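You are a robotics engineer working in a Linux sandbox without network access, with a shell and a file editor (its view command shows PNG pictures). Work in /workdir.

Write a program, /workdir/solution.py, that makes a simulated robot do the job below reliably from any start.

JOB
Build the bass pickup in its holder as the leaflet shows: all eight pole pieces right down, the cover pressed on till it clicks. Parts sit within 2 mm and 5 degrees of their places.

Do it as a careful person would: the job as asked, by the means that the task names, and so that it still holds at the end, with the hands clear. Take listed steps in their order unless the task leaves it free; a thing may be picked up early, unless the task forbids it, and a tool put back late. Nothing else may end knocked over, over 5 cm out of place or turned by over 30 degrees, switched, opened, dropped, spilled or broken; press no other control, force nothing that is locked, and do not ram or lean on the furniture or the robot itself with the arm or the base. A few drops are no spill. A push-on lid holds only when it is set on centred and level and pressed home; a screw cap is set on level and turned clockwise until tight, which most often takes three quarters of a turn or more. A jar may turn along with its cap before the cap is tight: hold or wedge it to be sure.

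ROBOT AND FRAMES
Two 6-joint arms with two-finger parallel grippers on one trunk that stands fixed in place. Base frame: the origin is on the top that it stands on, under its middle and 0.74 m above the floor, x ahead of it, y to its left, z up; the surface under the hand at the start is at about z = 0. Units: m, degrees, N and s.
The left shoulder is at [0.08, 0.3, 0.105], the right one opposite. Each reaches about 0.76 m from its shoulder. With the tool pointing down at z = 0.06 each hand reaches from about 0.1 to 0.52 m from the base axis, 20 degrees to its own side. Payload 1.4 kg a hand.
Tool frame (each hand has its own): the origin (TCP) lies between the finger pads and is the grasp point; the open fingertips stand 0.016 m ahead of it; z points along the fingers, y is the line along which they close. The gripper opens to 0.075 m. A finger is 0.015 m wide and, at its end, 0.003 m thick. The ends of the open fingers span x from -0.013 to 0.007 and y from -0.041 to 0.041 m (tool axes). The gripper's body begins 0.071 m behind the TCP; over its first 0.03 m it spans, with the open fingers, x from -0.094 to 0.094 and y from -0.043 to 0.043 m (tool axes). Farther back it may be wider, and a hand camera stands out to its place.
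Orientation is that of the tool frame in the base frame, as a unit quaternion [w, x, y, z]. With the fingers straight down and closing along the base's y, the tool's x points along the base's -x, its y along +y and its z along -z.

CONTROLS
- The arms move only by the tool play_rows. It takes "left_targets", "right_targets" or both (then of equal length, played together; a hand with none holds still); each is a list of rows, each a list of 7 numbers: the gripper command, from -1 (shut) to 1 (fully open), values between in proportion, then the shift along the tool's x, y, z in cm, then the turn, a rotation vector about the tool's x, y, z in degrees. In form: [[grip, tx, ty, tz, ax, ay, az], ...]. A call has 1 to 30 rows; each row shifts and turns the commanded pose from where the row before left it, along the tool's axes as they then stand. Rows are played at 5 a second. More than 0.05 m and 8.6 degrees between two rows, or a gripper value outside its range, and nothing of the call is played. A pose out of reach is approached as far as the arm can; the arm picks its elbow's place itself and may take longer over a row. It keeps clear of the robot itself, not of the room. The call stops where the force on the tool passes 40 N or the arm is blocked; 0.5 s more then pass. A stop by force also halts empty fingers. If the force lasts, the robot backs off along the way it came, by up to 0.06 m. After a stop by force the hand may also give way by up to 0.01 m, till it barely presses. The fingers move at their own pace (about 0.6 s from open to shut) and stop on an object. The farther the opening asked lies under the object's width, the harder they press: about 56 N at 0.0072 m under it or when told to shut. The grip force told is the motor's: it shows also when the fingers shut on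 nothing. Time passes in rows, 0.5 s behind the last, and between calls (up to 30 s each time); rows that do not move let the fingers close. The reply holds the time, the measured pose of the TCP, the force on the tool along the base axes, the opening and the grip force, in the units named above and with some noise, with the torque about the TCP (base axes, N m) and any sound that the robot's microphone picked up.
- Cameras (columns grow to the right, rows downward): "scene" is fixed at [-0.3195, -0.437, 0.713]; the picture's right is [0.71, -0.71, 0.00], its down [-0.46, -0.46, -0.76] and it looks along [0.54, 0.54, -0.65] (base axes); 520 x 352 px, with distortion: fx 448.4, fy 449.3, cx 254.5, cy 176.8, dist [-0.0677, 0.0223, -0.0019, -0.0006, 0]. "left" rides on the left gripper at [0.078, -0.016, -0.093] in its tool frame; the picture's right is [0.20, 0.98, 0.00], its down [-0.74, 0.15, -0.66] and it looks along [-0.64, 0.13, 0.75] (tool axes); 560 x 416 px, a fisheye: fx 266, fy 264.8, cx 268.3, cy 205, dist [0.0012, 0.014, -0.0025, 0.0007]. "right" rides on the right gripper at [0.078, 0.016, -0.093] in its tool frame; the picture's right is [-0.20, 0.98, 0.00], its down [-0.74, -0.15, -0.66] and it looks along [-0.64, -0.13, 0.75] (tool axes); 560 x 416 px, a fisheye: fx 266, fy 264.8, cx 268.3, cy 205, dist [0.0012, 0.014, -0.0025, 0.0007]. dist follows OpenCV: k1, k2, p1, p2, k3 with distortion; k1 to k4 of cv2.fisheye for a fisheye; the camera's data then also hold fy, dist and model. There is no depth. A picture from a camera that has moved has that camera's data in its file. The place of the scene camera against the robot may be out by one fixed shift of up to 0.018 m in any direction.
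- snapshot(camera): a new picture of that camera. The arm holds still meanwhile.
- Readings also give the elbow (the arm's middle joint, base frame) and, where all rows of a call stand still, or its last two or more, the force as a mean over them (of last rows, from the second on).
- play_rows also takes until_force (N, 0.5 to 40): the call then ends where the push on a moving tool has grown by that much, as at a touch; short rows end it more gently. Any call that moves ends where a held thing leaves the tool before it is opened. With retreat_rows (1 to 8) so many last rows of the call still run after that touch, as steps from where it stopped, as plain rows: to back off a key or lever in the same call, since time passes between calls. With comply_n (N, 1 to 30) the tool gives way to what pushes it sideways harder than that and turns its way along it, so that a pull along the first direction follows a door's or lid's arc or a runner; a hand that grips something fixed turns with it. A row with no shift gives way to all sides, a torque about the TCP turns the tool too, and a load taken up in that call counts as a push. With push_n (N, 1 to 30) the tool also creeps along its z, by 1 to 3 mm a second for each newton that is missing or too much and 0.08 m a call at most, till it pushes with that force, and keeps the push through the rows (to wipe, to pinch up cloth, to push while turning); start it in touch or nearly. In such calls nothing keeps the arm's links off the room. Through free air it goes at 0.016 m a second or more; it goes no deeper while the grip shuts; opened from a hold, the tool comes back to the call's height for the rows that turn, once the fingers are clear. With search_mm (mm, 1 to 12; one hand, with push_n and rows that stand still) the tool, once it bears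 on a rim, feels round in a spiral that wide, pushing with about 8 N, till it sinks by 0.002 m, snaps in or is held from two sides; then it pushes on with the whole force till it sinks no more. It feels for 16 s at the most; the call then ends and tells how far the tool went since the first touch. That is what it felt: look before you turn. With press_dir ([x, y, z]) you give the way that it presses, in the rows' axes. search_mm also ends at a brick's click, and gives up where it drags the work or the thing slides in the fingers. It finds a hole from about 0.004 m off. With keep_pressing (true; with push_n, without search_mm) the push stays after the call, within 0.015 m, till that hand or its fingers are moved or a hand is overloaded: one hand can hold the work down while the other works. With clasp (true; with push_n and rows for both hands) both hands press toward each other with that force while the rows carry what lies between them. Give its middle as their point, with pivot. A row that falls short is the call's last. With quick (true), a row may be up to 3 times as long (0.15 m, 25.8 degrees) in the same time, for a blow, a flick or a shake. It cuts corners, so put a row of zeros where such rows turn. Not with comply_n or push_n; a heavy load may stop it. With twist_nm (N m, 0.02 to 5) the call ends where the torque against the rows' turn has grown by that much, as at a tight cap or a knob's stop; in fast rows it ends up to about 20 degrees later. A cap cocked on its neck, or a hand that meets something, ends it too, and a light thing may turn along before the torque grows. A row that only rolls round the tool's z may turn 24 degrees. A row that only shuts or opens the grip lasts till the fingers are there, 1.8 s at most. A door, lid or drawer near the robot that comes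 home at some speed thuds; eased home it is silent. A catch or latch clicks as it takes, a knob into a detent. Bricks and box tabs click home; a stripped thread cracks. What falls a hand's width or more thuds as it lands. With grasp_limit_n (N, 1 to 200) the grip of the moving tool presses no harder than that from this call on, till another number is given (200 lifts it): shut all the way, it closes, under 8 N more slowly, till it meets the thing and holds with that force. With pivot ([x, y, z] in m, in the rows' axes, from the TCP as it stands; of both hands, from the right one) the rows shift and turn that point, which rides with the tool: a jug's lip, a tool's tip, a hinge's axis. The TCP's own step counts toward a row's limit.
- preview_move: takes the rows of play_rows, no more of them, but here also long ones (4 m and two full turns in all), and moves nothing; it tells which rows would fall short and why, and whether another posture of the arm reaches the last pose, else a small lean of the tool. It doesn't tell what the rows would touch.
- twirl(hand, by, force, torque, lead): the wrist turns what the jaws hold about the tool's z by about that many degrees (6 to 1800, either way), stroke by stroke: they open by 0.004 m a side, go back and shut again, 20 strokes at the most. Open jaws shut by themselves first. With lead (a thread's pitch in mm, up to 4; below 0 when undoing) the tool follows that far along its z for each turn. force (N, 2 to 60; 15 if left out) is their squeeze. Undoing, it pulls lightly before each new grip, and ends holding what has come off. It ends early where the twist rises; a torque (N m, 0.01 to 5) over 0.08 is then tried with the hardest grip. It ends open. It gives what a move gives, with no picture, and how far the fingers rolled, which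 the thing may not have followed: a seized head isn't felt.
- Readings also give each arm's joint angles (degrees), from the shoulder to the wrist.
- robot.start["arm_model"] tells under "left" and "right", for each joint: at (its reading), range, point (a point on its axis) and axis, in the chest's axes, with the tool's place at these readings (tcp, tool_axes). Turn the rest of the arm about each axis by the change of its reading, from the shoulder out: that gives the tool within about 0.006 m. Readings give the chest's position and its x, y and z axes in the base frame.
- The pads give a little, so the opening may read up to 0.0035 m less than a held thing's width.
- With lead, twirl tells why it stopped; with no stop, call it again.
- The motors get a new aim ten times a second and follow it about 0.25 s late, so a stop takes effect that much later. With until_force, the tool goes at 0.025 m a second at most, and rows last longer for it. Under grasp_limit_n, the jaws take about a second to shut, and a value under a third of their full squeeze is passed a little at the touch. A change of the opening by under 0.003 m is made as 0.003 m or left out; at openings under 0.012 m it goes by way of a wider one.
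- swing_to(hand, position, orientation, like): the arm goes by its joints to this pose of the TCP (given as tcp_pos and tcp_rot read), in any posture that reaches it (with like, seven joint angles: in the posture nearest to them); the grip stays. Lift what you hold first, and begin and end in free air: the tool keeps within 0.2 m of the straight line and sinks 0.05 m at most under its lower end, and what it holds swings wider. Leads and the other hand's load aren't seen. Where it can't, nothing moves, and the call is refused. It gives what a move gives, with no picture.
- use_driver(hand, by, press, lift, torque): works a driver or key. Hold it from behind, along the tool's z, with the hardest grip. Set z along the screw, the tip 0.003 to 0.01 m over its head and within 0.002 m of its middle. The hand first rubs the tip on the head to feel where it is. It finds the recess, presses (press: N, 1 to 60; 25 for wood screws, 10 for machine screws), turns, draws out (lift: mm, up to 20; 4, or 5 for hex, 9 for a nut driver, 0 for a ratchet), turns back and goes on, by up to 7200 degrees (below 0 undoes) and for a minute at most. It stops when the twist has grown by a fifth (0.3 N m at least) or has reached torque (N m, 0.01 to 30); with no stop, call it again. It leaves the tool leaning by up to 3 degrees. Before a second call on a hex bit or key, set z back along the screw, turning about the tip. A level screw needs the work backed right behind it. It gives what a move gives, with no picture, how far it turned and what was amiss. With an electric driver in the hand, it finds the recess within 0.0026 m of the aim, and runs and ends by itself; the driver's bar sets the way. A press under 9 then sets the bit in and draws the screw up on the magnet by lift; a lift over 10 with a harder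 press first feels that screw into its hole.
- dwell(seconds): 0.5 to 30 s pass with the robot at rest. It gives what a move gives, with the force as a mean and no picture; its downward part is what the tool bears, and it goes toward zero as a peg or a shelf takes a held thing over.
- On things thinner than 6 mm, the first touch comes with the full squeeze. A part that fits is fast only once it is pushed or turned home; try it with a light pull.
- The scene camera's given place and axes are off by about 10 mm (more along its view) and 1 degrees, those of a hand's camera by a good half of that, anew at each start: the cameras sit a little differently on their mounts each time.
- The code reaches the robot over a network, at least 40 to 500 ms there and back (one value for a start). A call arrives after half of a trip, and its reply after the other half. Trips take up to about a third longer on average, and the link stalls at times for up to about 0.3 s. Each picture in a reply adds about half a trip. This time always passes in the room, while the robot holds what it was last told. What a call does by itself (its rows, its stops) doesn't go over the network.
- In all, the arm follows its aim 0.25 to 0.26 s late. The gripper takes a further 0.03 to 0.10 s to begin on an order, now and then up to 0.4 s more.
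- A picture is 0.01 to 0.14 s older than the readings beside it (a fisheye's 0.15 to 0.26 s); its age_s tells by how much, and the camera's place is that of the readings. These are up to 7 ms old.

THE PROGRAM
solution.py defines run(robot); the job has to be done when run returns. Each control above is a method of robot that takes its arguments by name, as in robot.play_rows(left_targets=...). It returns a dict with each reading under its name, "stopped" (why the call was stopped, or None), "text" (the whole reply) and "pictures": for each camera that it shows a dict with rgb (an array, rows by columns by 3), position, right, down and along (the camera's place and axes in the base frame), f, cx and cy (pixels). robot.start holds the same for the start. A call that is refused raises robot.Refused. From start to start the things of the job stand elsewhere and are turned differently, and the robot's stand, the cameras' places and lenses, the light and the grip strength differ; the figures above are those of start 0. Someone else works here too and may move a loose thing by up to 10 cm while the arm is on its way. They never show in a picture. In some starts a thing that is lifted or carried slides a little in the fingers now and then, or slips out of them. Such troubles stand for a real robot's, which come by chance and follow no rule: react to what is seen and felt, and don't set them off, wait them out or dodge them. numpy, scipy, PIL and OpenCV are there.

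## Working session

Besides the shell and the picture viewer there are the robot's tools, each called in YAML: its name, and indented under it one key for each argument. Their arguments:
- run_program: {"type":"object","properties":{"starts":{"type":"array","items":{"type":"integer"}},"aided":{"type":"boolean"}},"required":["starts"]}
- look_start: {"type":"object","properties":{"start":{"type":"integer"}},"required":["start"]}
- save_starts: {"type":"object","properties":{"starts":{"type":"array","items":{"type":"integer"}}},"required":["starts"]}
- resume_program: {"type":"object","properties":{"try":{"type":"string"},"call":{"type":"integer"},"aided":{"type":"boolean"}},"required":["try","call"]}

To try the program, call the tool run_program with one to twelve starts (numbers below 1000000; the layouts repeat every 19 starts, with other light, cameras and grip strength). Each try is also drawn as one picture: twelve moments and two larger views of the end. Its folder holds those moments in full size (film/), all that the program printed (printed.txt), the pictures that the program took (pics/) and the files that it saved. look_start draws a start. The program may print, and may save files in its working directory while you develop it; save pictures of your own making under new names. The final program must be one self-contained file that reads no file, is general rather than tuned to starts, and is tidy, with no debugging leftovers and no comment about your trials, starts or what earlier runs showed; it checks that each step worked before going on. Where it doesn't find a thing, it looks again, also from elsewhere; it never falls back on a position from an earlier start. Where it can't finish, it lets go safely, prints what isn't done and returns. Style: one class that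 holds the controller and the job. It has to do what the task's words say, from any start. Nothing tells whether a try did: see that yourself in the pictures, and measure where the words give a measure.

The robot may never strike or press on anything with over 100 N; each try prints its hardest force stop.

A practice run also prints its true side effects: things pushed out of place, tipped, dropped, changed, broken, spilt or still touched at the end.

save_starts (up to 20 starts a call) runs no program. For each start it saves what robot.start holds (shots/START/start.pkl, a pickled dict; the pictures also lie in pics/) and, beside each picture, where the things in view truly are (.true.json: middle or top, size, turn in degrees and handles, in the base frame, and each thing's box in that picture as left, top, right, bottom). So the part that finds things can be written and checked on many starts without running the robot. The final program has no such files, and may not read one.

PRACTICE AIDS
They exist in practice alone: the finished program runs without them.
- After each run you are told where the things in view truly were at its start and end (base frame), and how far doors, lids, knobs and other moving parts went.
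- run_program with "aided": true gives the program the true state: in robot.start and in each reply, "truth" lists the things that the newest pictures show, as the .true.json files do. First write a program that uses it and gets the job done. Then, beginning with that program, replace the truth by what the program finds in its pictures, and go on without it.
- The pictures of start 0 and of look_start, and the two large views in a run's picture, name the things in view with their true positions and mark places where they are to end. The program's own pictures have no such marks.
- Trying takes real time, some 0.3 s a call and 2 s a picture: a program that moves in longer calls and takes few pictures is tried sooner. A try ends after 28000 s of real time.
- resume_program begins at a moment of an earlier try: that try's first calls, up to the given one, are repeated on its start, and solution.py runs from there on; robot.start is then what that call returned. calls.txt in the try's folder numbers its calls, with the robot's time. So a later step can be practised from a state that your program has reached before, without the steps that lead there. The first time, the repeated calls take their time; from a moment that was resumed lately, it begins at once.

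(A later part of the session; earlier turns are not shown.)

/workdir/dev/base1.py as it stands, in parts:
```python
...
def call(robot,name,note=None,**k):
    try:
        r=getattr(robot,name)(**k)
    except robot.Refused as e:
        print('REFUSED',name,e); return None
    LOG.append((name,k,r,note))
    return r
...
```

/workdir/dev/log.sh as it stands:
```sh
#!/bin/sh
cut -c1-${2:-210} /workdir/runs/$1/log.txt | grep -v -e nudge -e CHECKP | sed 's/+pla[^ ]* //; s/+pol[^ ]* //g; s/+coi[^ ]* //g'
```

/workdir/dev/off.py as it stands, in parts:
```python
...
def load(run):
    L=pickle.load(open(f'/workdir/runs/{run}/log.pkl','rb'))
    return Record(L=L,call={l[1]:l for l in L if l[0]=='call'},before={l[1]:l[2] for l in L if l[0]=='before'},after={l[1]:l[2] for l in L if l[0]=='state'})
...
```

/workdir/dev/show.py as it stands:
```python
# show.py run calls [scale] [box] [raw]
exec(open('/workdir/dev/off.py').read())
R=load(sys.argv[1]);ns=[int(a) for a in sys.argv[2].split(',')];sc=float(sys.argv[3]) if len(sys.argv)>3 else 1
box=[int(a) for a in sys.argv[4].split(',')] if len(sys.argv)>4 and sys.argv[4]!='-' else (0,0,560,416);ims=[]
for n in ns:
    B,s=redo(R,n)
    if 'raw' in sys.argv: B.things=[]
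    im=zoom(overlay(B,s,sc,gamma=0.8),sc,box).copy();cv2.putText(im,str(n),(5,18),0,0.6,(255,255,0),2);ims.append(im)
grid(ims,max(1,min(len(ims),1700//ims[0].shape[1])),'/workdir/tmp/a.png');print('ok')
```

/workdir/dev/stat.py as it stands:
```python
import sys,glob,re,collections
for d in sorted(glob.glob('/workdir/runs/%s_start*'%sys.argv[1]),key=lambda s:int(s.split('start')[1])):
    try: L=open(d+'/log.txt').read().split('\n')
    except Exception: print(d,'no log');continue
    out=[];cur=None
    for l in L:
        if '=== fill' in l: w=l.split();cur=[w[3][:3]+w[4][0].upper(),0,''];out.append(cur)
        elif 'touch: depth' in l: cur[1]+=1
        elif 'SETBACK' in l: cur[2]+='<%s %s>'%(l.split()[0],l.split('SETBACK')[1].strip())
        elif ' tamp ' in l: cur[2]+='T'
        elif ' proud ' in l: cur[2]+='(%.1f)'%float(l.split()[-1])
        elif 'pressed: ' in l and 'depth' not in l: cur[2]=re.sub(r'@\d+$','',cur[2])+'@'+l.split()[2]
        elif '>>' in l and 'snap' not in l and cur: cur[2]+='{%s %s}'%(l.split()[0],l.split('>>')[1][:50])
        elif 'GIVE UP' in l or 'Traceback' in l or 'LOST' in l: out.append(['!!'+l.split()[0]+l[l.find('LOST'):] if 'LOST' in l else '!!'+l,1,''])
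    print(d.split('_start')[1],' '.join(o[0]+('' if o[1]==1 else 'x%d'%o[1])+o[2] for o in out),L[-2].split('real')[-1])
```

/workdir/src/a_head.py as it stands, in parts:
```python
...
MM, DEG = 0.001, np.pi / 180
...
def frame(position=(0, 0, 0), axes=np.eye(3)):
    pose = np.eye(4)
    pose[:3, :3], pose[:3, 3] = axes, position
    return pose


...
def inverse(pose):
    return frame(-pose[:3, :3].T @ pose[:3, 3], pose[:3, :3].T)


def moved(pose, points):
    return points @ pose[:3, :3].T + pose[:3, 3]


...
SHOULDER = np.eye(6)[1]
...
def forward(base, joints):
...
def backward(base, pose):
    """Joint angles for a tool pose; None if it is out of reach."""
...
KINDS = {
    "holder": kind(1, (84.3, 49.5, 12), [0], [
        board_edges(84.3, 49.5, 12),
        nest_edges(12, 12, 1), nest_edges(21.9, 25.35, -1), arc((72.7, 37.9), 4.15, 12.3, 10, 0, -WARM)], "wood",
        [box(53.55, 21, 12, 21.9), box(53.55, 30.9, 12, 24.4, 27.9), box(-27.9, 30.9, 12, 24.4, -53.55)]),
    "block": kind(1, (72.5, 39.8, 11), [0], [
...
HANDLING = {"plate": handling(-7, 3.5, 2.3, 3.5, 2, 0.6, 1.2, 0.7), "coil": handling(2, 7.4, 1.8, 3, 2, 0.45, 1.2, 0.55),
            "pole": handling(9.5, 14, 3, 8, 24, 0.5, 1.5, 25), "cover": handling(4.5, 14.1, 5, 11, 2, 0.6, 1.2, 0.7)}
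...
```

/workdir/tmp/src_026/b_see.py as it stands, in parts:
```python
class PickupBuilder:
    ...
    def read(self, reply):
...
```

run_program:
  starts: [76,77,78,79,80,81,82,83,84,85,86,87]
  aided: true

```text
start 76: the program ran to its end; ended at 192 s after 70 calls; force stops 0; side effects: none; picture: runs/029_start76/film.png
truly, at the start (base frame, m): pickup baseplate middle [0.235, 0.295, 0.023], turned -91.0 degrees; pickup coil middle [0.364, 0.169, 0.007], turned 85.0 degrees; pickup coil middle [0.108, 0.126, 0.007], turned -102.0 degrees; pole piece middle [0.193, -0.04, 0.011], turned 88.0 degrees; pole piece middle [0.168, -0.002, 0.011], turned -46.0 degrees; pole piece middle [0.207, -0.166, 0.015], turned -88.0 degrees; pole piece middle [0.097, -0.164, 0.011], turned 66.0 degrees; pole piece middle [0.372, 0.062, 0.011], turned 72.0 degrees; pole piece middle [0.25, -0.128, 0.015], turned -88.0 degrees; pole piece middle [0.355, -0.028, 0.011], turned 70.0 degrees; pole piece middle [0.253, -0.2, 0.015], turned -88.0 degrees; pickup cover middle [0.361, -0.147, 0.009], turned -93.0 degrees; plate rest middle [0.235, 0.295, 0.009], turned -91.0 degrees; pole block middle [0.229, -0.147, 0.006], turned -88.0 degrees; leaflet middle [0.515, -0.021, 0.133], turned -88.0 degrees
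truly, at the end (base frame, m): pickup baseplate middle [0.216, 0.297, 0.014], turned -92.0 degrees; pickup coil middle [0.364, 0.169, 0.007], turned 85.0 degrees; pickup coil middle [0.108, 0.126, 0.007], turned -102.0 degrees; pole piece middle [0.193, -0.04, 0.011], turned 88.0 degrees; pole piece middle [0.168, -0.002, 0.011], turned -46.0 degrees; pole piece middle [0.207, -0.166, 0.015], turned -88.0 degrees; pole piece middle [0.097, -0.164, 0.011], turned 66.0 degrees; pole piece middle [0.372, 0.062, 0.011], turned 72.0 degrees; pole piece middle [0.25, -0.128, 0.015], turned -88.0 degrees; pole piece middle [0.355, -0.028, 0.011], turned 70.0 degrees; pole piece middle [0.253, -0.2, 0.015], turned -88.0 degrees; pickup cover middle [0.361, -0.147, 0.009], turned -93.0 degrees; plate rest middle [0.258, 0.295, 0.009], turned -93.0 degrees; pole block middle [0.229, -0.147, 0.006], turned -88.0 degrees
Going on after a setback: the fingers missed the plate.
Giving up: no plate was found within reach. Not done: 1 x plate, 2 x coil, 8 x pole, 1 x cover, the cover's click.

start 77: the program ran to its end; ended at 638 s after 287 calls; force stops 0; side effects: none; picture: runs/029_start77/film.png
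truly, at the start (base frame, m): pickup baseplate middle [0.191, 0.207, 0.023], turned -102.0 degrees; pickup coil middle [0.397, 0.042, 0.007], turned -100.0 degrees; pickup coil middle [0.392, 0.258, 0.007], turned -175.0 degrees; pole piece middle [0.22, 0.082, 0.011], turned -113.0 degrees; pole piece middle [0.067, -0.026, 0.011], turned 3.0 degrees; pole piece middle [0.245, -0.145, 0.015], turned -79.0 degrees; pole piece middle [0.387, -0.259, 0.011], turned 53.0 degrees; pole piece middle [0.274, -0.065, 0.015], turned -79.0 degrees; pole piece middle [0.281, -0.101, 0.015], turned -79.0 degrees; pole piece middle [0.288, -0.136, 0.015], turned -79.0 degrees; pole piece middle [0.275, -0.252, 0.011], turned -150.0 degrees; pickup cover middle [0.415, -0.157, 0.009], turned -92.0 degrees; leaflet middle [0.605, 0.152, 0.133], turned -92.0 degrees; pole block middle [0.263, -0.123, 0.006], turned -79.0 degrees; plate rest middle [0.191, 0.207, 0.009], turned -102.0 degrees
truly, at the end (base frame, m): pickup baseplate middle [0.312, 0.075, 0.027], turned -90.0 degrees; pickup coil middle [0.324, 0.074, 0.032], turned -90.0 degrees; pickup coil middle [0.299, 0.074, 0.032], turned 90.0 degrees; pole piece middle [0.299, 0.065, 0.036], turned -55.0 degrees; pole piece middle [0.299, 0.103, 0.036], turned -124.0 degrees; pole piece middle [0.324, 0.065, 0.036], turned -34.0 degrees; pole piece middle [0.299, 0.084, 0.036], turned 132.0 degrees; pole piece middle [0.324, 0.103, 0.036], turned -21.0 degrees; pole piece middle [0.324, 0.084, 0.036], turned -33.0 degrees; pole piece middle [0.324, 0.046, 0.036], turned -114.0 degrees; pole piece middle [0.299, 0.046, 0.036], turned -81.0 degrees; pickup cover middle [0.312, 0.075, 0.034], turned -90.0 degrees;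 plate rest middle [0.19, 0.207, 0.009], turned -102.0 degrees; pole block middle [0.267, -0.12, 0.006], turned -79.0 degrees; leaflet middle [0.605, 0.152, 0.133], turned -92.0 degrees
Going on after a setback: the cover is gone.
Done: all parts are seated and the cover has clicked.

start 78: the program ran to its end; ended at 684 s after 282 calls; force stops 0; side effects: none; picture: runs/029_start78/film.png
truly, at the start (base frame, m): pickup baseplate middle [0.197, 0.218, 0.023], turned -112.0 degrees; pickup coil middle [0.4, 0.178, 0.007], turned -46.0 degrees; pickup coil middle [0.416, 0.016, 0.007], turned -92.0 degrees; pole piece middle [0.211, -0.093, 0.011], turned 28.0 degrees; pole piece middle [0.173, -0.027, 0.011], turned -35.0 degrees; pole piece middle [0.208, -0.207, 0.011], turned 153.0 degrees; pole piece middle [0.319, -0.319, 0.011], turned -43.0 degrees; pole piece middle [0.319, -0.126, 0.015], turned -90.0 degrees; pole piece middle [0.319, -0.162, 0.015], turned -90.0 degrees; pole piece middle [0.368, -0.23, 0.011], turned -91.0 degrees; pole piece middle [0.235, -0.174, 0.011], turned 82.0 degrees; pickup cover middle [0.418, -0.189, 0.009], turned -93.0 degrees; pole block middle [0.297, -0.18, 0.006], turned -90.0 degrees; plate rest middle [0.197, 0.218, 0.009], turned -112.0 degrees; leaflet middle [0.599, -0.06, 0.133], turned -81.0 degrees
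truly, at the end (base frame, m): pickup baseplate middle [0.312, 0.025, 0.027], turned -90.0 degrees; pickup coil middle [0.3, 0.025, 0.032], turned -90.0 degrees; pickup coil middle [0.324, 0.025, 0.032], turned -90.0 degrees; pole piece middle [0.3, 0.015, 0.036], turned 46.0 degrees; pole piece middle [0.3, 0.053, 0.036], turned 29.0 degrees; pole piece middle [0.324, -0.004, 0.036], turned 156.0 degrees; pole piece middle [0.3, -0.004, 0.036], turned -29.0 degrees; pole piece middle [0.324, 0.015, 0.036], turned -34.0 degrees; pole piece middle [0.324, 0.053, 0.036], turned -33.0 degrees; pole piece middle [0.324, 0.034, 0.036], turned -90.0 degrees; pole piece middle [0.3, 0.034, 0.036], turned 149.0 degrees; pickup cover middle [0.312, 0.025, 0.034], turned -90.0 degrees; plate rest middle [0.197, 0.218, 0.009], turned -112.0 degrees; pole block middle [0.299, -0.179, 0.006], turned -91.0 degrees
Done: all parts are seated and the cover has clicked.

start 79: the program ran to its end; ended at 640 s after 297 calls; force stops 0; side effects: none; picture: runs/029_start79/film.png
truly, at the start (base frame, m): pickup baseplate middle [0.184, 0.355, 0.023], turned -81.0 degrees; pickup coil middle [0.443, 0.218, 0.007], turned -90.0 degrees; pickup coil middle [0.181, 0.186, 0.007], turned 19.0 degrees; pole piece middle [0.299, 0.115, 0.011], turned -152.0 degrees; pole piece middle [0.187, 0.131, 0.011], turned 52.0 degrees; pole piece middle [0.223, 0.009, 0.011], turned -146.0 degrees; pole piece middle [0.087, 0.006, 0.011], turned -166.0 degrees; pole piece middle [0.227, 0.139, 0.011], turned 63.0 degrees; pole piece middle [0.319, 0.038, 0.015], turned -90.0 degrees; pole piece middle [0.46, 0.099, 0.011], turned -80.0 degrees; pole piece middle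 [0.319, -0.034, 0.015], turned -90.0 degrees; pickup cover middle [0.44, 0.001, 0.009], turned -109.0 degrees; leaflet middle [0.606, 0.161, 0.133], turned -89.0 degrees; plate rest middle [0.184, 0.355, 0.009], turned -81.0 degrees; pole block middle [0.297, 0.02, 0.006], turned -90.0 degrees
truly, at the end (base frame, m): pickup baseplate middle [0.312, 0.225, 0.027], turned 90.0 degrees; pole piece middle [0.3, 0.234, 0.036], turned -78.0 degrees; pole piece middle [0.3, 0.215, 0.036], turned 99.0 degrees; pole piece middle [0.3, 0.196, 0.036], turned -78.0 degrees; pole piece middle [0.324, 0.215, 0.036], turned -77.0 degrees; pole piece middle [0.3, 0.253, 0.036], turned 101.0 degrees; pole piece middle [0.324, 0.234, 0.036], turned -35.0 degrees; pole piece middle [0.324, 0.253, 0.036], turned -7.0 degrees; pole piece middle [0.324, 0.196, 0.036], turned -44.0 degrees; pickup cover middle [0.312, 0.225, 0.034], turned -90.0 degrees; plate rest middle [0.185, 0.355, 0.009], turned -81.0 degrees; pole block middle [0.298, 0.019, 0.006], turned -91.0 degrees; leaflet middle [0.606, 0.161, 0.133], turned -89.0 degrees
Going on after a setback: the fingers did not get round the cover.
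Done: all parts are seated and the cover has clicked.

start 80: the program ran to its end; ended at 506 s after 247 calls; force stops 0; side effects: none; picture: runs/029_start80/film.png
truly, at the start (base frame, m): pickup baseplate middle [0.222, 0.286, 0.023], turned -77.0 degrees; pickup coil middle [0.237, 0.459, 0.007], turned -146.0 degrees; pickup coil middle [0.427, 0.184, 0.007], turned -26.0 degrees; pole piece middle [0.233, 0.01, 0.011], turned 36.0 degrees; pole piece middle [0.33, 0.013, 0.011], turned 47.0 degrees; pole piece middle [0.271, -0.114, 0.015], turned -104.0 degrees; pole piece middle [0.129, -0.147, 0.011], turned -74.0 degrees; pole piece middle [0.33, -0.055, 0.015], turned -104.0 degrees; pole piece middle [0.322, -0.09, 0.015], turned -104.0 degrees; pole piece middle [0.313, -0.125, 0.015], turned -104.0 degrees; pole piece middle [0.305, -0.16, 0.015], turned -104.0 degrees; pickup cover middle [0.409, -0.041, 0.009], turned -81.0 degrees; leaflet middle [0.602, 0.234, 0.133], turned -91.0 degrees; plate rest middle [0.222, 0.286, 0.009], turned -77.0 degrees; pole block middle [0.296, -0.102, 0.006], turned -104.0 degrees
truly, at the end (base frame, m): pickup baseplate middle [0.312, 0.125, 0.027], turned -90.0 degrees; pole piece middle [0.3, 0.154, 0.036], turned 102.0 degrees; pole piece middle [0.3, 0.116, 0.036], turned 103.0 degrees; pole piece middle [0.324, 0.154, 0.036], turned -41.0 degrees; pole piece middle [0.3, 0.135, 0.036], turned -79.0 degrees; pole piece middle [0.3, 0.097, 0.036], turned -103.0 degrees; pole piece middle [0.324, 0.116, 0.036], turned -39.0 degrees; pole piece middle [0.324, 0.097, 0.036], turned -46.0 degrees; pole piece middle [0.324, 0.135, 0.036], turned -41.0 degrees; pickup cover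 middle [0.312, 0.125, 0.034], turned -90.0 degrees; plate rest middle [0.222, 0.286, 0.009], turned -77.0 degrees; pole block middle [0.296, -0.105, 0.006], turned -104.0 degrees; leaflet middle [0.602, 0.234, 0.133], turned -91.0 degrees
Going on after a setback: the coil is gone.
Done: all parts are seated and the cover has clicked.

start 81: the program ran to its end; ended at 606 s after 292 calls; force stops 0; side effects: none; picture: runs/029_start81/film.png
truly, at the start (base frame, m): pickup baseplate middle [0.299, 0.353, 0.023], turned -93.0 degrees; pickup coil middle [0.152, 0.275, 0.007], turned -107.0 degrees; pickup coil middle [0.422, 0.183, 0.007], turned -92.0 degrees; pole piece middle [0.133, -0.005, 0.011], turned 99.0 degrees; pole piece middle [0.271, -0.063, 0.015], turned -99.0 degrees; pole piece middle [0.181, -0.05, 0.011], turned 6.0 degrees; pole piece middle [0.115, -0.176, 0.011], turned 150.0 degrees; pole piece middle [0.32, -0.035, 0.015], turned -99.0 degrees; pole piece middle [0.315, -0.07, 0.015], turned -99.0 degrees; pole piece middle [0.309, -0.106, 0.015], turned -99.0 degrees; pole piece middle [0.303, -0.141, 0.015], turned -99.0 degrees; pickup cover middle [0.441, -0.077, 0.009], turned -85.0 degrees; plate rest middle [0.299, 0.353, 0.009], turned -93.0 degrees; pole block middle [0.29, -0.084, 0.006], turned -99.0 degrees; leaflet middle [0.602, 0.016, 0.133], turned -92.0 degrees
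truly, at the end (base frame, m): pickup baseplate middle [0.312, 0.125, 0.027], turned 90.0 degrees; pickup coil middle [0.323, 0.124, 0.032], turned 90.0 degrees; pickup coil middle [0.299, 0.124, 0.032], turned -90.0 degrees; pole piece middle [0.299, 0.153, 0.036], turned 178.0 degrees; pole piece middle [0.299, 0.134, 0.036], turned -98.0 degrees; pole piece middle [0.299, 0.115, 0.036], turned 79.0 degrees; pole piece middle [0.299, 0.096, 0.036], turned 118.0 degrees; pole piece middle [0.323, 0.153, 0.036], turned -58.0 degrees; pole piece middle [0.323, 0.115, 0.036], turned -55.0 degrees; pole piece middle [0.323, 0.134, 0.036], turned -34.0 degrees; pickup cover middle [0.312, 0.125, 0.034], turned -90.0 degrees; plate rest middle [0.299, 0.353, 0.009], turned -93.0 degrees; pole block middle [0.292, -0.086, 0.006], turned -99.0 degrees
Going on after a setback: a coil had to be moved nearer first.
Done: all parts are seated and the cover has clicked.

start 82: the program ran to its end; ended at 513 s after 252 calls; force stops 0; side effects: none; picture: runs/029_start82/film.png
truly, at the start (base frame, m): pickup baseplate middle [0.198, 0.212, 0.023], turned -82.0 degrees; pickup coil middle [0.152, 0.052, 0.007], turned 23.0 degrees; pickup coil middle [0.401, 0.152, 0.007], turned 3.0 degrees; pole piece middle [0.207, -0.109, 0.011], turned 25.0 degrees; pole piece middle [0.17, -0.176, 0.011], turned 133.0 degrees; pole piece middle [0.269, -0.222, 0.015], turned -94.0 degrees; pole piece middle [0.329, -0.319, 0.011], turned 96.0 degrees; pole piece middle [0.317, -0.153, 0.015], turned -94.0 degrees; pole piece middle [0.44, -0.044, 0.011], turned -12.0 degrees; pole piece middle [0.326, -0.102, 0.011], turned 60.0 degrees; pole piece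 middle [0.31, -0.261, 0.015], turned -94.0 degrees; pickup cover middle [0.42, -0.142, 0.009], turned -93.0 degrees; pole block middle [0.292, -0.205, 0.006], turned -94.0 degrees; plate rest middle [0.198, 0.212, 0.009], turned -82.0 degrees; leaflet middle [0.605, 0.027, 0.133], turned -85.0 degrees
truly, at the end (base frame, m): pickup baseplate middle [0.312, 0.025, 0.027], turned -90.0 degrees; pickup coil middle [0.324, 0.024, 0.032], turned 90.0 degrees; pickup coil middle [0.3, 0.024, 0.032], turned -90.0 degrees; pole piece middle [0.3, -0.004, 0.036], turned -19.0 degrees; pole piece middle [0.3, 0.053, 0.036], turned -176.0 degrees; pole piece middle [0.3, 0.034, 0.036], turned 113.0 degrees; pole piece middle [0.324, 0.053, 0.036], turned -108.0 degrees; pole piece middle [0.324, -0.004, 0.036], turned -39.0 degrees; pole piece middle [0.3, 0.015, 0.036], turned 76.0 degrees; pole piece middle [0.324, 0.015, 0.036], turned -11.0 degrees; pickup cover middle [0.312, 0.025, 0.034], turned -90.0 degrees; plate rest middle [0.198, 0.212, 0.009], turned -82.0 degrees; pole block middle [0.295, -0.204, 0.006], turned -93.0 degrees
Done: all parts are seated and the cover has clicked.

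start 83: the program ran to its end; ended at 566 s after 281 calls; force stops 0; side effects: none; picture: runs/029_start83/film.png
truly, at the start (base frame, m): pickup baseplate middle [0.265, 0.252, 0.023], turned -103.0 degrees; pickup coil middle [0.196, 0.029, 0.007], turned 106.0 degrees; pickup coil middle [0.396, 0.247, 0.007], turned 62.0 degrees; pole piece middle [0.196, -0.076, 0.011], turned -117.0 degrees; pole piece middle [0.114, -0.03, 0.011], turned -5.0 degrees; pole piece middle [0.115, -0.125, 0.011], turned -146.0 degrees; pole piece middle [0.229, -0.1, 0.011], turned 85.0 degrees; pole piece middle [0.319, -0.126, 0.015], turned -90.0 degrees; pole piece middle [0.357, -0.101, 0.011], turned 5.0 degrees; pole piece middle [0.319, -0.198, 0.015], turned -90.0 degrees; pole piece middle [0.386, -0.307, 0.011], turned -80.0 degrees; pickup cover middle [0.409, -0.133, 0.009], turned -97.0 degrees; plate rest middle [0.265, 0.252, 0.009], turned -103.0 degrees; pole block middle [0.297, -0.18, 0.006], turned -90.0 degrees; leaflet middle [0.603, 0.069, 0.133], turned -83.0 degrees
truly, at the end (base frame, m): pickup baseplate middle [0.312, 0.025, 0.027], turned -90.0 degrees; pickup coil middle [0.299, 0.024, 0.032], turned 90.0 degrees; pickup coil middle [0.324, 0.024, 0.032], turned -90.0 degrees; pole piece middle [0.299, 0.015, 0.036], turned -102.0 degrees; pole piece middle [0.299, 0.053, 0.036], turned 78.0 degrees; pole piece middle [0.324, -0.004, 0.036], turned 168.0 degrees; pole piece middle [0.299, 0.034, 0.036], turned 99.0 degrees; pole piece middle [0.323, 0.053, 0.036], turned -43.0 degrees; pole piece middle [0.324, 0.034, 0.036], turned -24.0 degrees; pole piece middle [0.324, 0.015, 0.036], turned -33.0 degrees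; pole piece middle [0.299, -0.004, 0.036], turned -63.0 degrees; pickup cover middle [0.312, 0.025, 0.034], turned -90.0 degrees; plate rest middle [0.265, 0.252, 0.009], turned -103.0 degrees; pole block middle [0.299, -0.179, 0.006], turned -89.0 degrees
Done: all parts are seated and the cover has clicked.

start 84: the program ran to its end; ended at 584 s after 272 calls; force stops 0; side effects: none; picture: runs/029_start84/film.png
truly, at the start (base frame, m): pickup baseplate middle [0.399, 0.248, 0.023], turned -65.0 degrees; pickup coil middle [0.217, 0.107, 0.007], turned 28.0 degrees; pickup coil middle [0.267, 0.224, 0.007], turned -171.0 degrees; pole piece middle [0.163, 0.048, 0.011], turned -149.0 degrees; pole piece middle [0.203, -0.024, 0.011], turned -28.0 degrees; pole piece middle [0.206, -0.183, 0.011], turned -14.0 degrees; pole piece middle [0.317, -0.235, 0.011], turned 135.0 degrees; pole piece middle [0.319, -0.076, 0.015], turned -90.0 degrees; pole piece middle [0.241, -0.038, 0.011], turned 170.0 degrees; pole piece middle [0.319, -0.148, 0.015], turned -90.0 degrees; pole piece middle [0.319, -0.184, 0.015], turned -90.0 degrees; pickup cover middle [0.415, -0.167, 0.009], turned -90.0 degrees; plate rest middle [0.399, 0.248, 0.009], turned -65.0 degrees; pole block middle [0.297, -0.13, 0.006], turned -90.0 degrees; leaflet middle [0.589, -0.015, 0.133], turned -96.0 degrees
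truly, at the end (base frame, m): pickup baseplate middle [0.312, 0.075, 0.027], turned -90.0 degrees; pickup coil middle [0.324, 0.074, 0.032], turned -90.0 degrees; pickup coil middle [0.3, 0.074, 0.032], turned 90.0 degrees; pole piece middle [0.3, 0.103, 0.036], turned -86.0 degrees; pole piece middle [0.3, 0.065, 0.036], turned 2.0 degrees; pole piece middle [0.324, 0.046, 0.036], turned -33.0 degrees; pole piece middle [0.3, 0.046, 0.036], turned -159.0 degrees; pole piece middle [0.324, 0.103, 0.036], turned -32.0 degrees; pole piece middle [0.3, 0.083, 0.036], turned 148.0 degrees; pole piece middle [0.324, 0.065, 0.036], turned -33.0 degrees; pickup cover middle [0.312, 0.075, 0.034], turned -89.0 degrees; plate rest middle [0.399, 0.248, 0.009], turned -65.0 degrees; pole block middle [0.3, -0.129, 0.006], turned -89.0 degrees
Done: all parts are seated and the cover has clicked.

start 85: the program ran to its end; ended at 599 s after 284 calls; force stops 0; side effects: none; picture: runs/029_start85/film.png
truly, at the start (base frame, m): pickup baseplate middle [0.276, 0.207, 0.023], turned -68.0 degrees; pickup coil middle [0.381, 0.234, 0.007], turned -44.0 degrees; pickup coil middle [0.206, 0.066, 0.007], turned 48.0 degrees; pole piece middle [0.199, 0.002, 0.011], turned -29.0 degrees; pole piece middle [0.212, -0.15, 0.011], turned 102.0 degrees; pole piece middle [0.277, -0.239, 0.015], turned -91.0 degrees; pole piece middle [0.14, -0.251, 0.011], turned 154.0 degrees; pole piece middle [0.213, -0.082, 0.011], turned 1.0 degrees; pole piece middle [0.322, -0.203, 0.015], turned -91.0 degrees; pole piece middle [0.321, -0.239, 0.015], turned -91.0 degrees; pole piece middle [0.321, -0.275, 0.015], turned -91.0 degrees; pickup cover middle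 [0.428, -0.07, 0.009], turned -96.0 degrees; pole block middle [0.3, -0.221, 0.006], turned -91.0 degrees; plate rest middle [0.276, 0.207, 0.009], turned -68.0 degrees; leaflet middle [0.58, 0.076, 0.133], turned -90.0 degrees
truly, at the end (base frame, m): pickup baseplate middle [0.312, 0.025, 0.027], turned -90.0 degrees; pickup coil middle [0.3, 0.025, 0.032], turned -90.0 degrees; pickup coil middle [0.324, 0.025, 0.032], turned 90.0 degrees; pole piece middle [0.299, 0.053, 0.036], turned 34.0 degrees; pole piece middle [0.299, -0.004, 0.036], turned 71.0 degrees; pole piece middle [0.299, 0.034, 0.036], turned -34.0 degrees; pole piece middle [0.323, 0.053, 0.036], turned -27.0 degrees; pole piece middle [0.299, 0.015, 0.036], turned 29.0 degrees; pole piece middle [0.324, 0.015, 0.036], turned -11.0 degrees; pole piece middle [0.324, 0.034, 0.036], turned -101.0 degrees; pole piece middle [0.324, -0.004, 0.036], turned -93.0 degrees; pickup cover middle [0.312, 0.025, 0.034], turned -90.0 degrees; pole block middle [0.305, -0.22, 0.006], turned -89.0 degrees; plate rest middle [0.276, 0.207, 0.009], turned -68.0 degrees
Going on after a setback: the plate is gone.
Going on after a setback: the cover is gone.
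Done: all parts are seated and the cover has clicked.

start 86: the program ran to its end; ended at 532 s after 265 calls; force stops 0; side effects: none; picture: runs/029_start86/film.png
truly, at the start (base frame, m): pickup baseplate middle [0.267, 0.195, 0.023], turned -84.0 degrees; pickup coil middle [0.343, 0.135, 0.007], turned -73.0 degrees; pickup coil middle [0.209, 0.003, 0.007], turned 53.0 degrees; pole piece middle [0.203, -0.201, 0.011], turned -172.0 degrees; pole piece middle [0.234, -0.134, 0.011], turned -168.0 degrees; pole piece middle [0.275, -0.248, 0.015], turned -90.0 degrees; pole piece middle [0.216, -0.281, 0.011], turned 10.0 degrees; pole piece middle [0.319, -0.176, 0.015], turned -90.0 degrees; pole piece middle [0.231, -0.25, 0.011], turned 155.0 degrees; pole piece middle [0.356, -0.219, 0.011], turned 113.0 degrees; pole piece middle [0.319, -0.284, 0.015], turned -90.0 degrees; pickup cover middle [0.405, -0.229, 0.009], turned -90.0 degrees; pole block middle [0.297, -0.23, 0.006], turned -90.0 degrees; leaflet middle [0.553, -0.164, 0.133], turned -91.0 degrees; plate rest middle [0.267, 0.195, 0.009], turned -84.0 degrees
truly, at the end (base frame, m): pickup baseplate middle [0.312, -0.025, 0.027], turned -90.0 degrees; pickup coil middle [0.324, -0.026, 0.032], turned -90.0 degrees; pickup coil middle [0.299, -0.026, 0.032], turned 90.0 degrees; pole piece middle [0.299, -0.016, 0.036], turned -169.0 degrees; pole piece middle [0.3, -0.054, 0.036], turned 167.0 degrees; pole piece middle [0.324, -0.054, 0.036], turned 34.0 degrees; pole piece middle [0.323, 0.003, 0.036], turned -27.0 degrees; pole piece middle [0.299, 0.003, 0.036], turned -112.0 degrees; pole piece middle [0.299, -0.035, 0.036], turned -169.0 degrees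; pole piece middle [0.324, -0.035, 0.036], turned -13.0 degrees; pickup cover middle [0.312, -0.025, 0.034], turned -90.0 degrees; pole block middle [0.301, -0.23, 0.006], turned -89.0 degrees; plate rest middle [0.267, 0.194, 0.009], turned -84.0 degrees; leaflet middle [0.553, -0.164, 0.133], turned -91.0 degrees
Done: all parts are seated and the cover has clicked.

start 87: the program ran to its end; ended at 519 s after 260 calls; force stops 0; side effects: none; picture: runs/029_start87/film.png
truly, at the start (base frame, m): pickup baseplate middle [0.268, 0.247, 0.023], turned -67.0 degrees; pickup coil middle [0.359, 0.21, 0.007], turned 104.0 degrees; pickup coil middle [0.432, 0.284, 0.007], turned -86.0 degrees; pole piece middle [0.231, 0.051, 0.011], turned -53.0 degrees; pole piece middle [0.185, -0.07, 0.011], turned 114.0 degrees; pole piece middle [0.223, -0.048, 0.011], turned 92.0 degrees; pole piece middle [0.178, -0.202, 0.011], turned -162.0 degrees; pole piece middle [0.319, -0.076, 0.015], turned -90.0 degrees; pole piece middle [0.368, -0.065, 0.011], turned 145.0 degrees; pole piece middle [0.319, -0.148, 0.015], turned -90.0 degrees; pole piece middle [0.316, -0.299, 0.011], turned -75.0 degrees; pickup cover middle [0.402, -0.167, 0.009], turned -93.0 degrees; plate rest middle [0.268, 0.247, 0.009], turned -67.0 degrees; pole block middle [0.297, -0.13, 0.006], turned -90.0 degrees; leaflet middle [0.606, 0.053, 0.133], turned -85.0 degrees
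truly, at the end (base frame, m): pickup baseplate middle [0.312, 0.075, 0.027], turned -90.0 degrees; pickup coil middle [0.299, 0.074, 0.032], turned 90.0 degrees; pickup coil middle [0.323, 0.074, 0.032], turned -90.0 degrees; pole piece middle [0.299, 0.102, 0.036], turned 8.0 degrees; pole piece middle [0.299, 0.046, 0.036], turned 131.0 degrees; pole piece middle [0.299, 0.065, 0.036], turned 137.0 degrees; pole piece middle [0.323, 0.065, 0.036], turned -77.0 degrees; pole piece middle [0.323, 0.103, 0.036], turned -28.0 degrees; pole piece middle [0.323, 0.046, 0.036], turned 111.0 degrees; pole piece middle [0.323, 0.084, 0.036], turned -34.0 degrees; pole piece middle [0.299, 0.084, 0.036], turned 2.0 degrees; pickup cover middle [0.312, 0.075, 0.034], turned -90.0 degrees; plate rest middle [0.268, 0.247, 0.009], turned -66.0 degrees; pole block middle [0.298, -0.13, 0.006], turned -90.0 degrees
Done: all parts are seated and the cover has clicked.
```

```bash
cd /workdir && python3 dev/stat.py 029 | cut -c1-330; dev/log.sh 029_start76 200 | head -50
```

```text
76 plaLx0<26 the fingers missed the plate> !! 69 GIVE UP no plate was found within reach  257.961 cpu 16.186 pics 29
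77 plaL coiL coiL polL !!101LOST ['pole'] polL polRT(0.2) polR polR polL polR polRT(0.3) covRx0<262 the cover is gone> covR@21  1003.541 cpu 36.550 pics 59
78 plaL coiL coiL polLT(-0.6) polR polR polRT(-0.2) polRT(0.3) polRT(-0.3) polR polR covR@21  1108.310 cpu 33.797 pics 60
79 plaL coiL coiL polLT(0.8) polLT(0.7) polLT(0.7) polLT(0.9) polL polL polL polL covLx0<270 the fingers did not get round the cover> covL@21  1049.359 cpu 39.529 pics 66
80 plaL coiLx0<38 the coil is gone> coiL coiL polL polL polL polL polL polL polL polL covL@21  888.650 cpu 36.265 pics 57
81 plaL coiL coiLx0<76 a coil had to be moved nearer first> coiL polLT(0.1) polLT(0.4) polL polL polL polL polL polR covR@21  993.949 cpu 38.590 pics 60
82 plaL coiL coiL polR polR polR polR polR polR polR polR covR@21  861.620 cpu 31.960 pics 56
83 plaL coiL coiL polLT(-0.0) polRT(-0.3) polR polRT(0.0) polR polR polR polRT(-0.2) covR@21  983.842 cpu 34.820 pics 60
84 plaL coiL coiL polL polL polL polRT(0.2) polR polL polR polR covR@21  972.320 cpu 34.127 pics 57
85 plaLx0<21 the plate is gone> !!23LOST ['pole'] plaL coiL coiL polL polR polR polRT(0.6) polR polR polR polRT(0.5) covRx0<257 the cover is gone> !!257LOST ['cover'] covR@21  969.672 cpu 37.466 pics 62
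86 plaL coiR coiL polR polRT(-0.5) polR polR polR polR polR polR covR@21  886.751 cpu 30.917 pics 57
87 plaL coiL coiL polLT(0.2) polL polL polR polR polR polL polR covR@21  855.118 cpu 32.893 pics 57
  4    look right  
  6    look right  
  8    look right  
 10    look right  
 13    look left  
 15    look left  
 17    look left  
 19    look left  
 19 survey ['cover', 'block', 'pole', 'pole', 'pole', 'pole', 'pole', 'holder', 'coil', 'pole', 'pole', 'pole', 'coil', 'plate']
 19 === fill plate left lean 5.000 cost 1.286 [0.23 0.29 0.02] [0.26 0.07 0.02]
 21    look left  
 22      settle 0 [ 1.31 -0.61 -0.04 -0.17 -0.1   0.37] h 13.0
 23      settle 1 [ 0.33 -0.25 -0.04 -0.12  0.17 -0.27] h 13.1
 24      lower -0.351
 24 lowered, left -0.351
 26 SETBACK the fingers missed the plate
 28    look left  
 30    look left  
 32    look left  
 34    look left  
 37    look left  
 40    look left  
 40    cross room 0.013 0.320
 42    look left  
 44    look left  
 46    look left  
 48    look left  
 51    look right  
 53    look right  
 55    look right  
 57    look right hol:1.00/14 
 59    look right  
 61    look right  
 63    look right  
 65    look right  
 67    look right  
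 69    look right  
 69 GIVE UP no plate was found within reach
 70 real 257.961 cpu 16.186 pics 29
```

View /workdir/runs/029_start76/film.png

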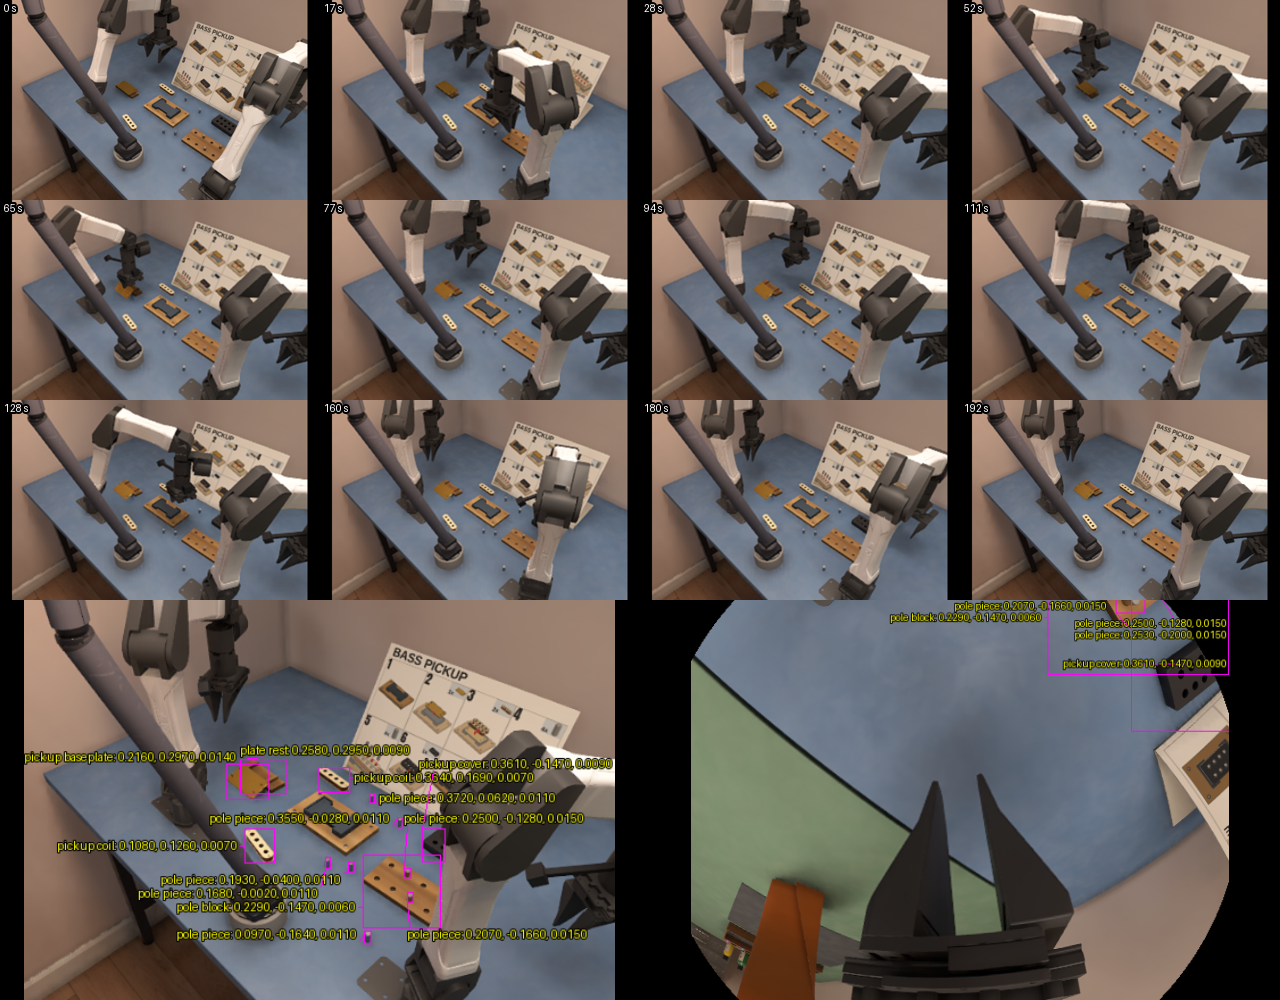

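```bash
cd /workdir && cat dev/off.py | head -60; cat > tmp/q1.py <<'E'
exec(open('/workdir/dev/off.py').read())
R=load('029_start76')
for n in range(19,29):
    c=R.call[n];r=c[4]
    print(n,c[2],'t',r.get('time_s'),r.get('left_tcp_pos'),'w',r.get('left_gripper_width'),'gf',r.get('left_grasp_force'),'F',r.get('left_contact_force'),r['stopped'], [(u['name'][-5:],u['centre'].round(4).tolist(),u['tilt']) for u in r.get('truth') or [] if 'plate' in u['name']])
E
python3 tmp/q1.py; python3 dev/show.py 029_start76 21,28 1.0 -
```

```text
import pickle,sys,time,json,glob
DBG={}
def dbg(tag,*a):
    if tag in DBG: DBG[tag](*a)
exec(compile(''.join(open(f'/workdir/src/{f}.py').read() for f in ('a_head','b_see','c_move','d_job')),'src','exec'))
np.set_printoptions(precision=2,suppress=True,linewidth=190)
def runname(st): return f'007_start{st}' if st<10 else f'008_start{st}'
def grid(ims,nc,out):
    H=max(i.shape[0] for i in ims); W=max(i.shape[1] for i in ims)
    ims=[np.pad(i,((0,H-i.shape[0]),(0,W-i.shape[1]),(0,0))) for i in ims]
    while len(ims)%nc: ims.append(ims[0]*0)
    cv2.imwrite(out,np.vstack([np.hstack(ims[i:i+nc]) for i in range(0,len(ims),nc)])[:,:,::-1])
def overlay(B,shot,sc=1,label=None,gamma=1):
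    im=cv2.resize(np.ascontiguousarray((255*(shot.rgb/255)**gamma).astype(np.uint8)[::-1,::-1]),None,fx=sc,fy=sc,interpolation=cv2.INTER_CUBIC)
    for t in B.things:
        if t.arm not in (None,shot.arm): continue
        T=inverse(B.camera(shot.arm))@B.pose(t)
        if T[2,3]<0.02: continue
        e=B.visible_edges(shot,t.name,T,t)[0];col=(0,255,0) if id(t) in shot.fits else (255,0,0)
        for u in project(shot.lens,moved(T,e[:,POINT])):
            c=(int((559.5-u[0])*sc),int((415.5-u[1])*sc))
            if sc>1.5: cv2.circle(im,c,1,col,-1)
            elif 0<=c[0]<im.shape[1] and 0<=c[1]<im.shape[0]: im[c[1],c[0]]=col
    if label is not None: cv2.putText(im,str(label),(5,18),0,0.6,(255,255,0),2)
    return im
def replay(st,each=None):
    L=pickle.load(open(f'/workdir/runs/{runname(st)}/log.pkl','rb'));start=pickle.load(open(f'/workdir/shots/{st}/start.pkl','rb'))
    B=PickupBuilder(Record(start=start));truth={};k_=0
    for n,k,r,note in L:
        for t in (r.get('truth') or []): truth[(t['name'],tuple(t['centre']))]=t
        if n=='snapshot':
            arm=B.arms[k['camera']=='right'];arm.command=note[2]
            shot=B.study(arm,r['pictures'][arm.name])
            if each: each(B,shot,k_)
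            k_+=1
        else: B.read(r)
    return B,list(truth.values())
def fitcrop(s,f,half=70,sc=3,label=None,pose=None):
    pose=f.pose if pose is None else pose
    found,nn,stg,_=find_edges(s,pose,f.edges,1.5);px=project(s.lens,moved(pose,f.edges[:,POINT]));ok=(abs(((found-px)*nn).sum(1))<0.7)*ramp(stg,.75,2.25)>.5
    c=px.mean(0).astype(int);im=np.pad(s.rgb.astype(np.uint8),((300,300),(300,300),(0,0)))[c[1]+300-half:c[1]+300+half,c[0]+300-half:c[0]+300+half]
    im=cv2.resize(im,None,fx=sc,fy=sc,interpolation=cv2.INTER_CUBIC)
    for u,o in zip(px,ok): cv2.circle(im,tuple(int(a) for a in (u-c+half+.5)*sc),1,(0,255,0) if o else (255,0,0),-1)
    im=im[::-1,::-1].copy()
    if label: cv2.putText(im,label,(3,14),0,0.5,(255,255,255),1)
    return im
def load(run):
    L=pickle.load(open(f'/workdir/runs/{run}/log.pkl','rb'))
    return Record(L=L,call={l[1]:l for l in L if l[0]=='call'},before={l[1]:l[2] for l in L if l[0]=='before'},after={l[1]:l[2] for l in L if l[0]=='state'})
def revive(blob):
    B=PickupBuilder.__new__(PickupBuilder);B.__dict__.update(pickle.loads(blob))
    for t in B.things: t.kind=KINDS[t.name]
    if not hasattr(B,'bare_table'): B.bare_table,B.paper_border=np.zeros((2,*GROUND.shape[:2]),bool)
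    if not hasattr(B,'searched'): B.searched=np.zeros(MIDDLE.shape[:2],bool)
    return B
def redo(R,n):
    B=revive(R.before[n]);_,_,_,k,r=R.call[n];arm=B.arms[k['camera']=='right']
    return B,B.study(arm,r['pictures'][arm.name])
def zoom(im,sc,box): return im[int(box[1]*sc):int(box[3]*sc),int(box[0]*sc):int(box[2]*sc)]
okTraceback (most recent call last):
  File "/workdir/tmp/q1.py", line 5, in <module>
    print(n,c[2],'t',r.get('time_s'),r.get('left_tcp_pos'),'w',r.get('left_gripper_width'),'gf',r.get('left_grasp_force'),'F',r.get('left_contact_force'),r['stopped'], [(u['name'][-5:],u['centre'].round(4).tolist(),u['tilt']) for u in r.get('truth') or [] if 'plate' in u['name']])
                                                                                                                                                                                         ^^^^^^^^^^^^^^^^^
AttributeError: 'list' object has no attribute 'round'. Did you mean: 'count'?
```

View /workdir/tmp/a.png

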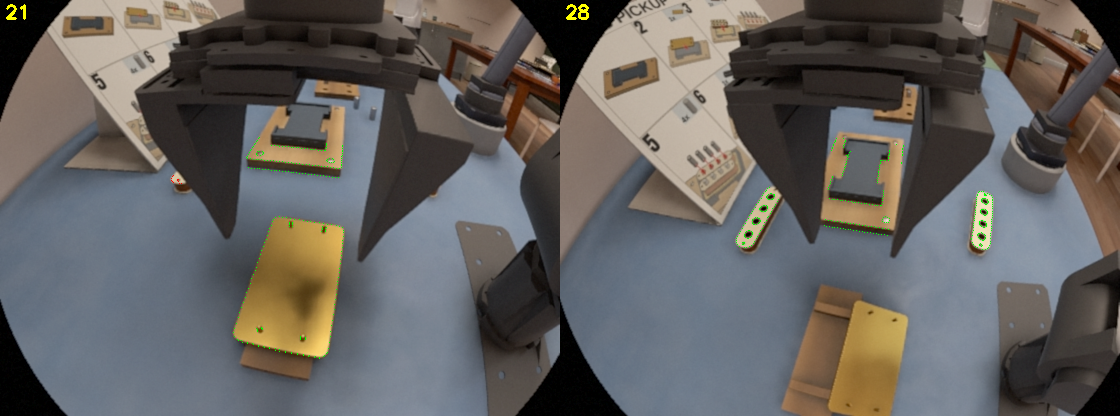

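```bash
cd /workdir && cat > tmp/q1.py <<'E'
exec(open('/workdir/dev/off.py').read())
R=load('029_start76')
for n in range(20,29):
    c=R.call[n];r=c[4]
    print(n,c[2],'t',r.get('time_s'),r.get('left_tcp_pos'),'w',r.get('left_gripper_width'),'gf',r.get('left_grasp_force'),'F',r.get('left_contact_force'),r['stopped'], [(u['name'][-5:],np.round(u['centre'],4).tolist(),u['tilt']) for u in r.get('truth') or [] if 'plate' in u['name']])
print(R.call[25][3],R.call[25][4]['text'][:900])
E
python3 tmp/q1.py; ls runs/029_start76/film; cat runs/029_start76/calls.txt | sed -n 20,28p
```

```text
20 play_rows t 51.7 [0.236, 0.2958, 0.0724] w 0.0677 gf 0.1 F [0.6, -2.1, 1.6] None [('plate', [0.235, 0.295, 0.023], 0), (' rest', [0.235, 0.295, 0.009], 0)]
21 snapshot t None None w None gf None F None None [('plate', [0.235, 0.295, 0.023], 0), (' rest', [0.235, 0.295, 0.009], 0)]
22 play_rows t 54.6 [0.2393, 0.2944, 0.0415] w 0.0677 gf 0.2 F [-1.1, 1.1, -0.1] None [('plate', [0.235, 0.295, 0.023], 0), (' rest', [0.235, 0.295, 0.009], 0)]
23 play_rows t 56.6 [0.2403, 0.2939, 0.0415] w 0.0677 gf 0.1 F [2.4, 0.4, 2.0] None [('plate', [0.235, 0.295, 0.023], 0), (' rest', [0.235, 0.295, 0.009], 0)]
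24 play_rows t 59.6 [0.2341, 0.2948, 0.0273] w 0.0677 gf 0.1 F [-2.9, 1.4, 0.1] None [('plate', [0.215, 0.294, 0.021], 31), (' rest', [0.237, 0.295, 0.009], 0)]
25 play_rows t 65.2 [0.2317, 0.2953, 0.0361] w 0.0187 gf 31.7 F [2.4, 0.8, 13.4] None [('plate', [0.218, 0.296, 0.02], 36), (' rest', [0.258, 0.295, 0.009], 0)]
26 play_rows t 67.3 [0.2295, 0.2966, 0.0422] w 0.0684 gf 0.1 F [-1.8, 0.6, 0.7] None [('plate', [0.216, 0.297, 0.014], 21), (' rest', [0.258, 0.295, 0.009], 0)]
27 play_rows t 70.7 [0.2393, 0.2497, 0.1388] w 0.0396 gf 0.0 F [-1.7, 2.1, -2.3] None [('plate', [0.216, 0.297, 0.014], 21), (' rest', [0.258, 0.295, 0.009], 0)]
28 snapshot t None None w None gf None F None None [('plate', [0.216, 0.297, 0.014], 21), (' rest', [0.258, 0.295, 0.009], 0)]
{'left_targets': [[-1.0, 0.0, 0.0, 0.0, 0.0, 0.0, 0.0]], 'grasp_limit_n': 40} time_s: 65.2
left_tcp_pos: [0.2317, 0.2953, 0.0361]
left_tcp_rot: [0.036, 0.708, 0.705, -0.031]
left_contact_force: [2.4, 0.8, 13.4]
left_mean force: [0.35, 0.34, 9.23]
left_moment: [-0.03, 0.44, 0.04]
left_gripper_width: 0.0187
left_grasp_force: 31.7
left_joint angles: [10.7, -19.9, 0.0, 140.5, 57.9, 84.6, -79.5]
left_elbow: [-0.0081, 0.313, 0.353]
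right_tcp_pos: [0.2378, -0.4103, 0.125]
right_tcp_rot: [-0.003, 0.261, 0.965, -0.003]
right_contact_force: [0.7, -0.6, 1.2]
right_mean force: [0.83, -0.23, 0.2]
right_moment: [0.01, -0.01, 0.01]
right_gripper_width: 0.0202
right_grasp_force: 0.0
right_joint angles: [-31.3, -3.9, 0.0, 108.5, 75.7, 90.4, -1.0]
right_elbow: [0.0621, -0.301, 0.368]
left joints allow a turn about the tool's z of: [30.0, -220.0]
chest position: [-0.0, -0.0, 0.105]
chest axes: [[1.0, 0.0, 0.0001], [0.0, 1.0, 0.0002], [-0.0001, -0.0002, 1.0]]
00_0s.png
01_17s.png
02_28s.png
03_52s.png
04_65s.png
05_77s.png
06_94s.png
07_111s.png
08_128s.png
09_160s.png
10_180s.png
11_192s.png
20 51.7 s play_rows
21 51.8 s snapshot
22 54.6 s play_rows
23 56.6 s play_rows
24 59.6 s play_rows
25 65.2 s play_rows
26 67.3 s play_rows
27 70.7 s play_rows
28 70.8 s snapshot
```

```bash
cd /workdir && cat > tmp/q2.py <<'E'
exec(open('/workdir/dev/off.py').read())
import re
rows=[]
for d in sorted(glob.glob('runs/029_*')+glob.glob('runs/027_*')):
    run=d[5:];R=load(run);L=open(d+'/log.txt').read().split('\n');name=None
    for l in L:
        if '=== fill' in l: name=l.split()[3];side=l.split()[4]
        if 'lowered, left' in l:
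            n=int(l.split()[0]);r=R.call[n][4];q=r[side+'_tcp_rot'];A=Rotation.from_quat([*q[1:],q[0]]).as_matrix();P=frame(r[side+'_tcp_pos'],A)
            base=np.array([0.06,0.3*(1 if side=='left' else -1),0.105]);j=backward(base,P)
            if j is None: continue
            k=KINDS[name];line=HANDLING[name].grip_line;w=r[side+'_gripper_width'];best=1
            tipz=min(moved(P,np.array([(x,0,0.016) for x in (-0.0045,0.007)]))[:,2]);top=tipz+k.size[2]-line
            for s in np.linspace(0,5,26)*DEG:
                Q=forward(base,j-SHOULDER*s)
                for m in (1,-1):
                    p=moved(Q,np.array([(x,m*w/2,0.016) for x in (-0.0045,0.007)]))
                    if p[:,2].min()<top+0.001: best=min(best,(m*moved(inverse(P),p)[:,1]).min()-k.size[1])
            rows.append((best*1000,run,n,name,np.linalg.norm(P[:2,3]-base[:2])))
for nm in HANDLING:
    rr=sorted(r for r in rows if r[3]==nm);print(nm,len(rr),[ '%.1f@%.2f'%(r[0],r[4]) for r in rr[:9]],'median %.1f'%np.median([r[0] for r in rr]))
E
python3 tmp/q2.py
```

```text
plate 24 ['-0.7@0.20', '-0.6@0.17', '-0.1@0.16', '0.3@0.14', '0.4@0.16', '0.7@0.16', '1.8@0.19', '1.9@0.21', '2.0@0.21'] median 3.8
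coil 47 ['0.7@0.17', '1.7@0.16', '2.5@0.26', '2.5@0.25', '2.7@0.25', '2.7@0.24', '2.8@0.11', '2.9@0.24', '3.5@0.28'] median 5.0
pole 180 ['1.6@0.16', '1.9@0.16', '2.2@0.16', '2.2@0.15', '2.4@0.17', '2.5@0.16', '2.6@0.17', '2.7@0.15', '2.8@0.17'] median 6.9
cover 21 ['2.2@0.35', '2.5@0.37', '2.7@0.37', '2.8@0.35', '3.1@0.39', '3.2@0.45', '3.5@0.40', '3.7@0.39', '3.7@0.39'] median 4.0
```

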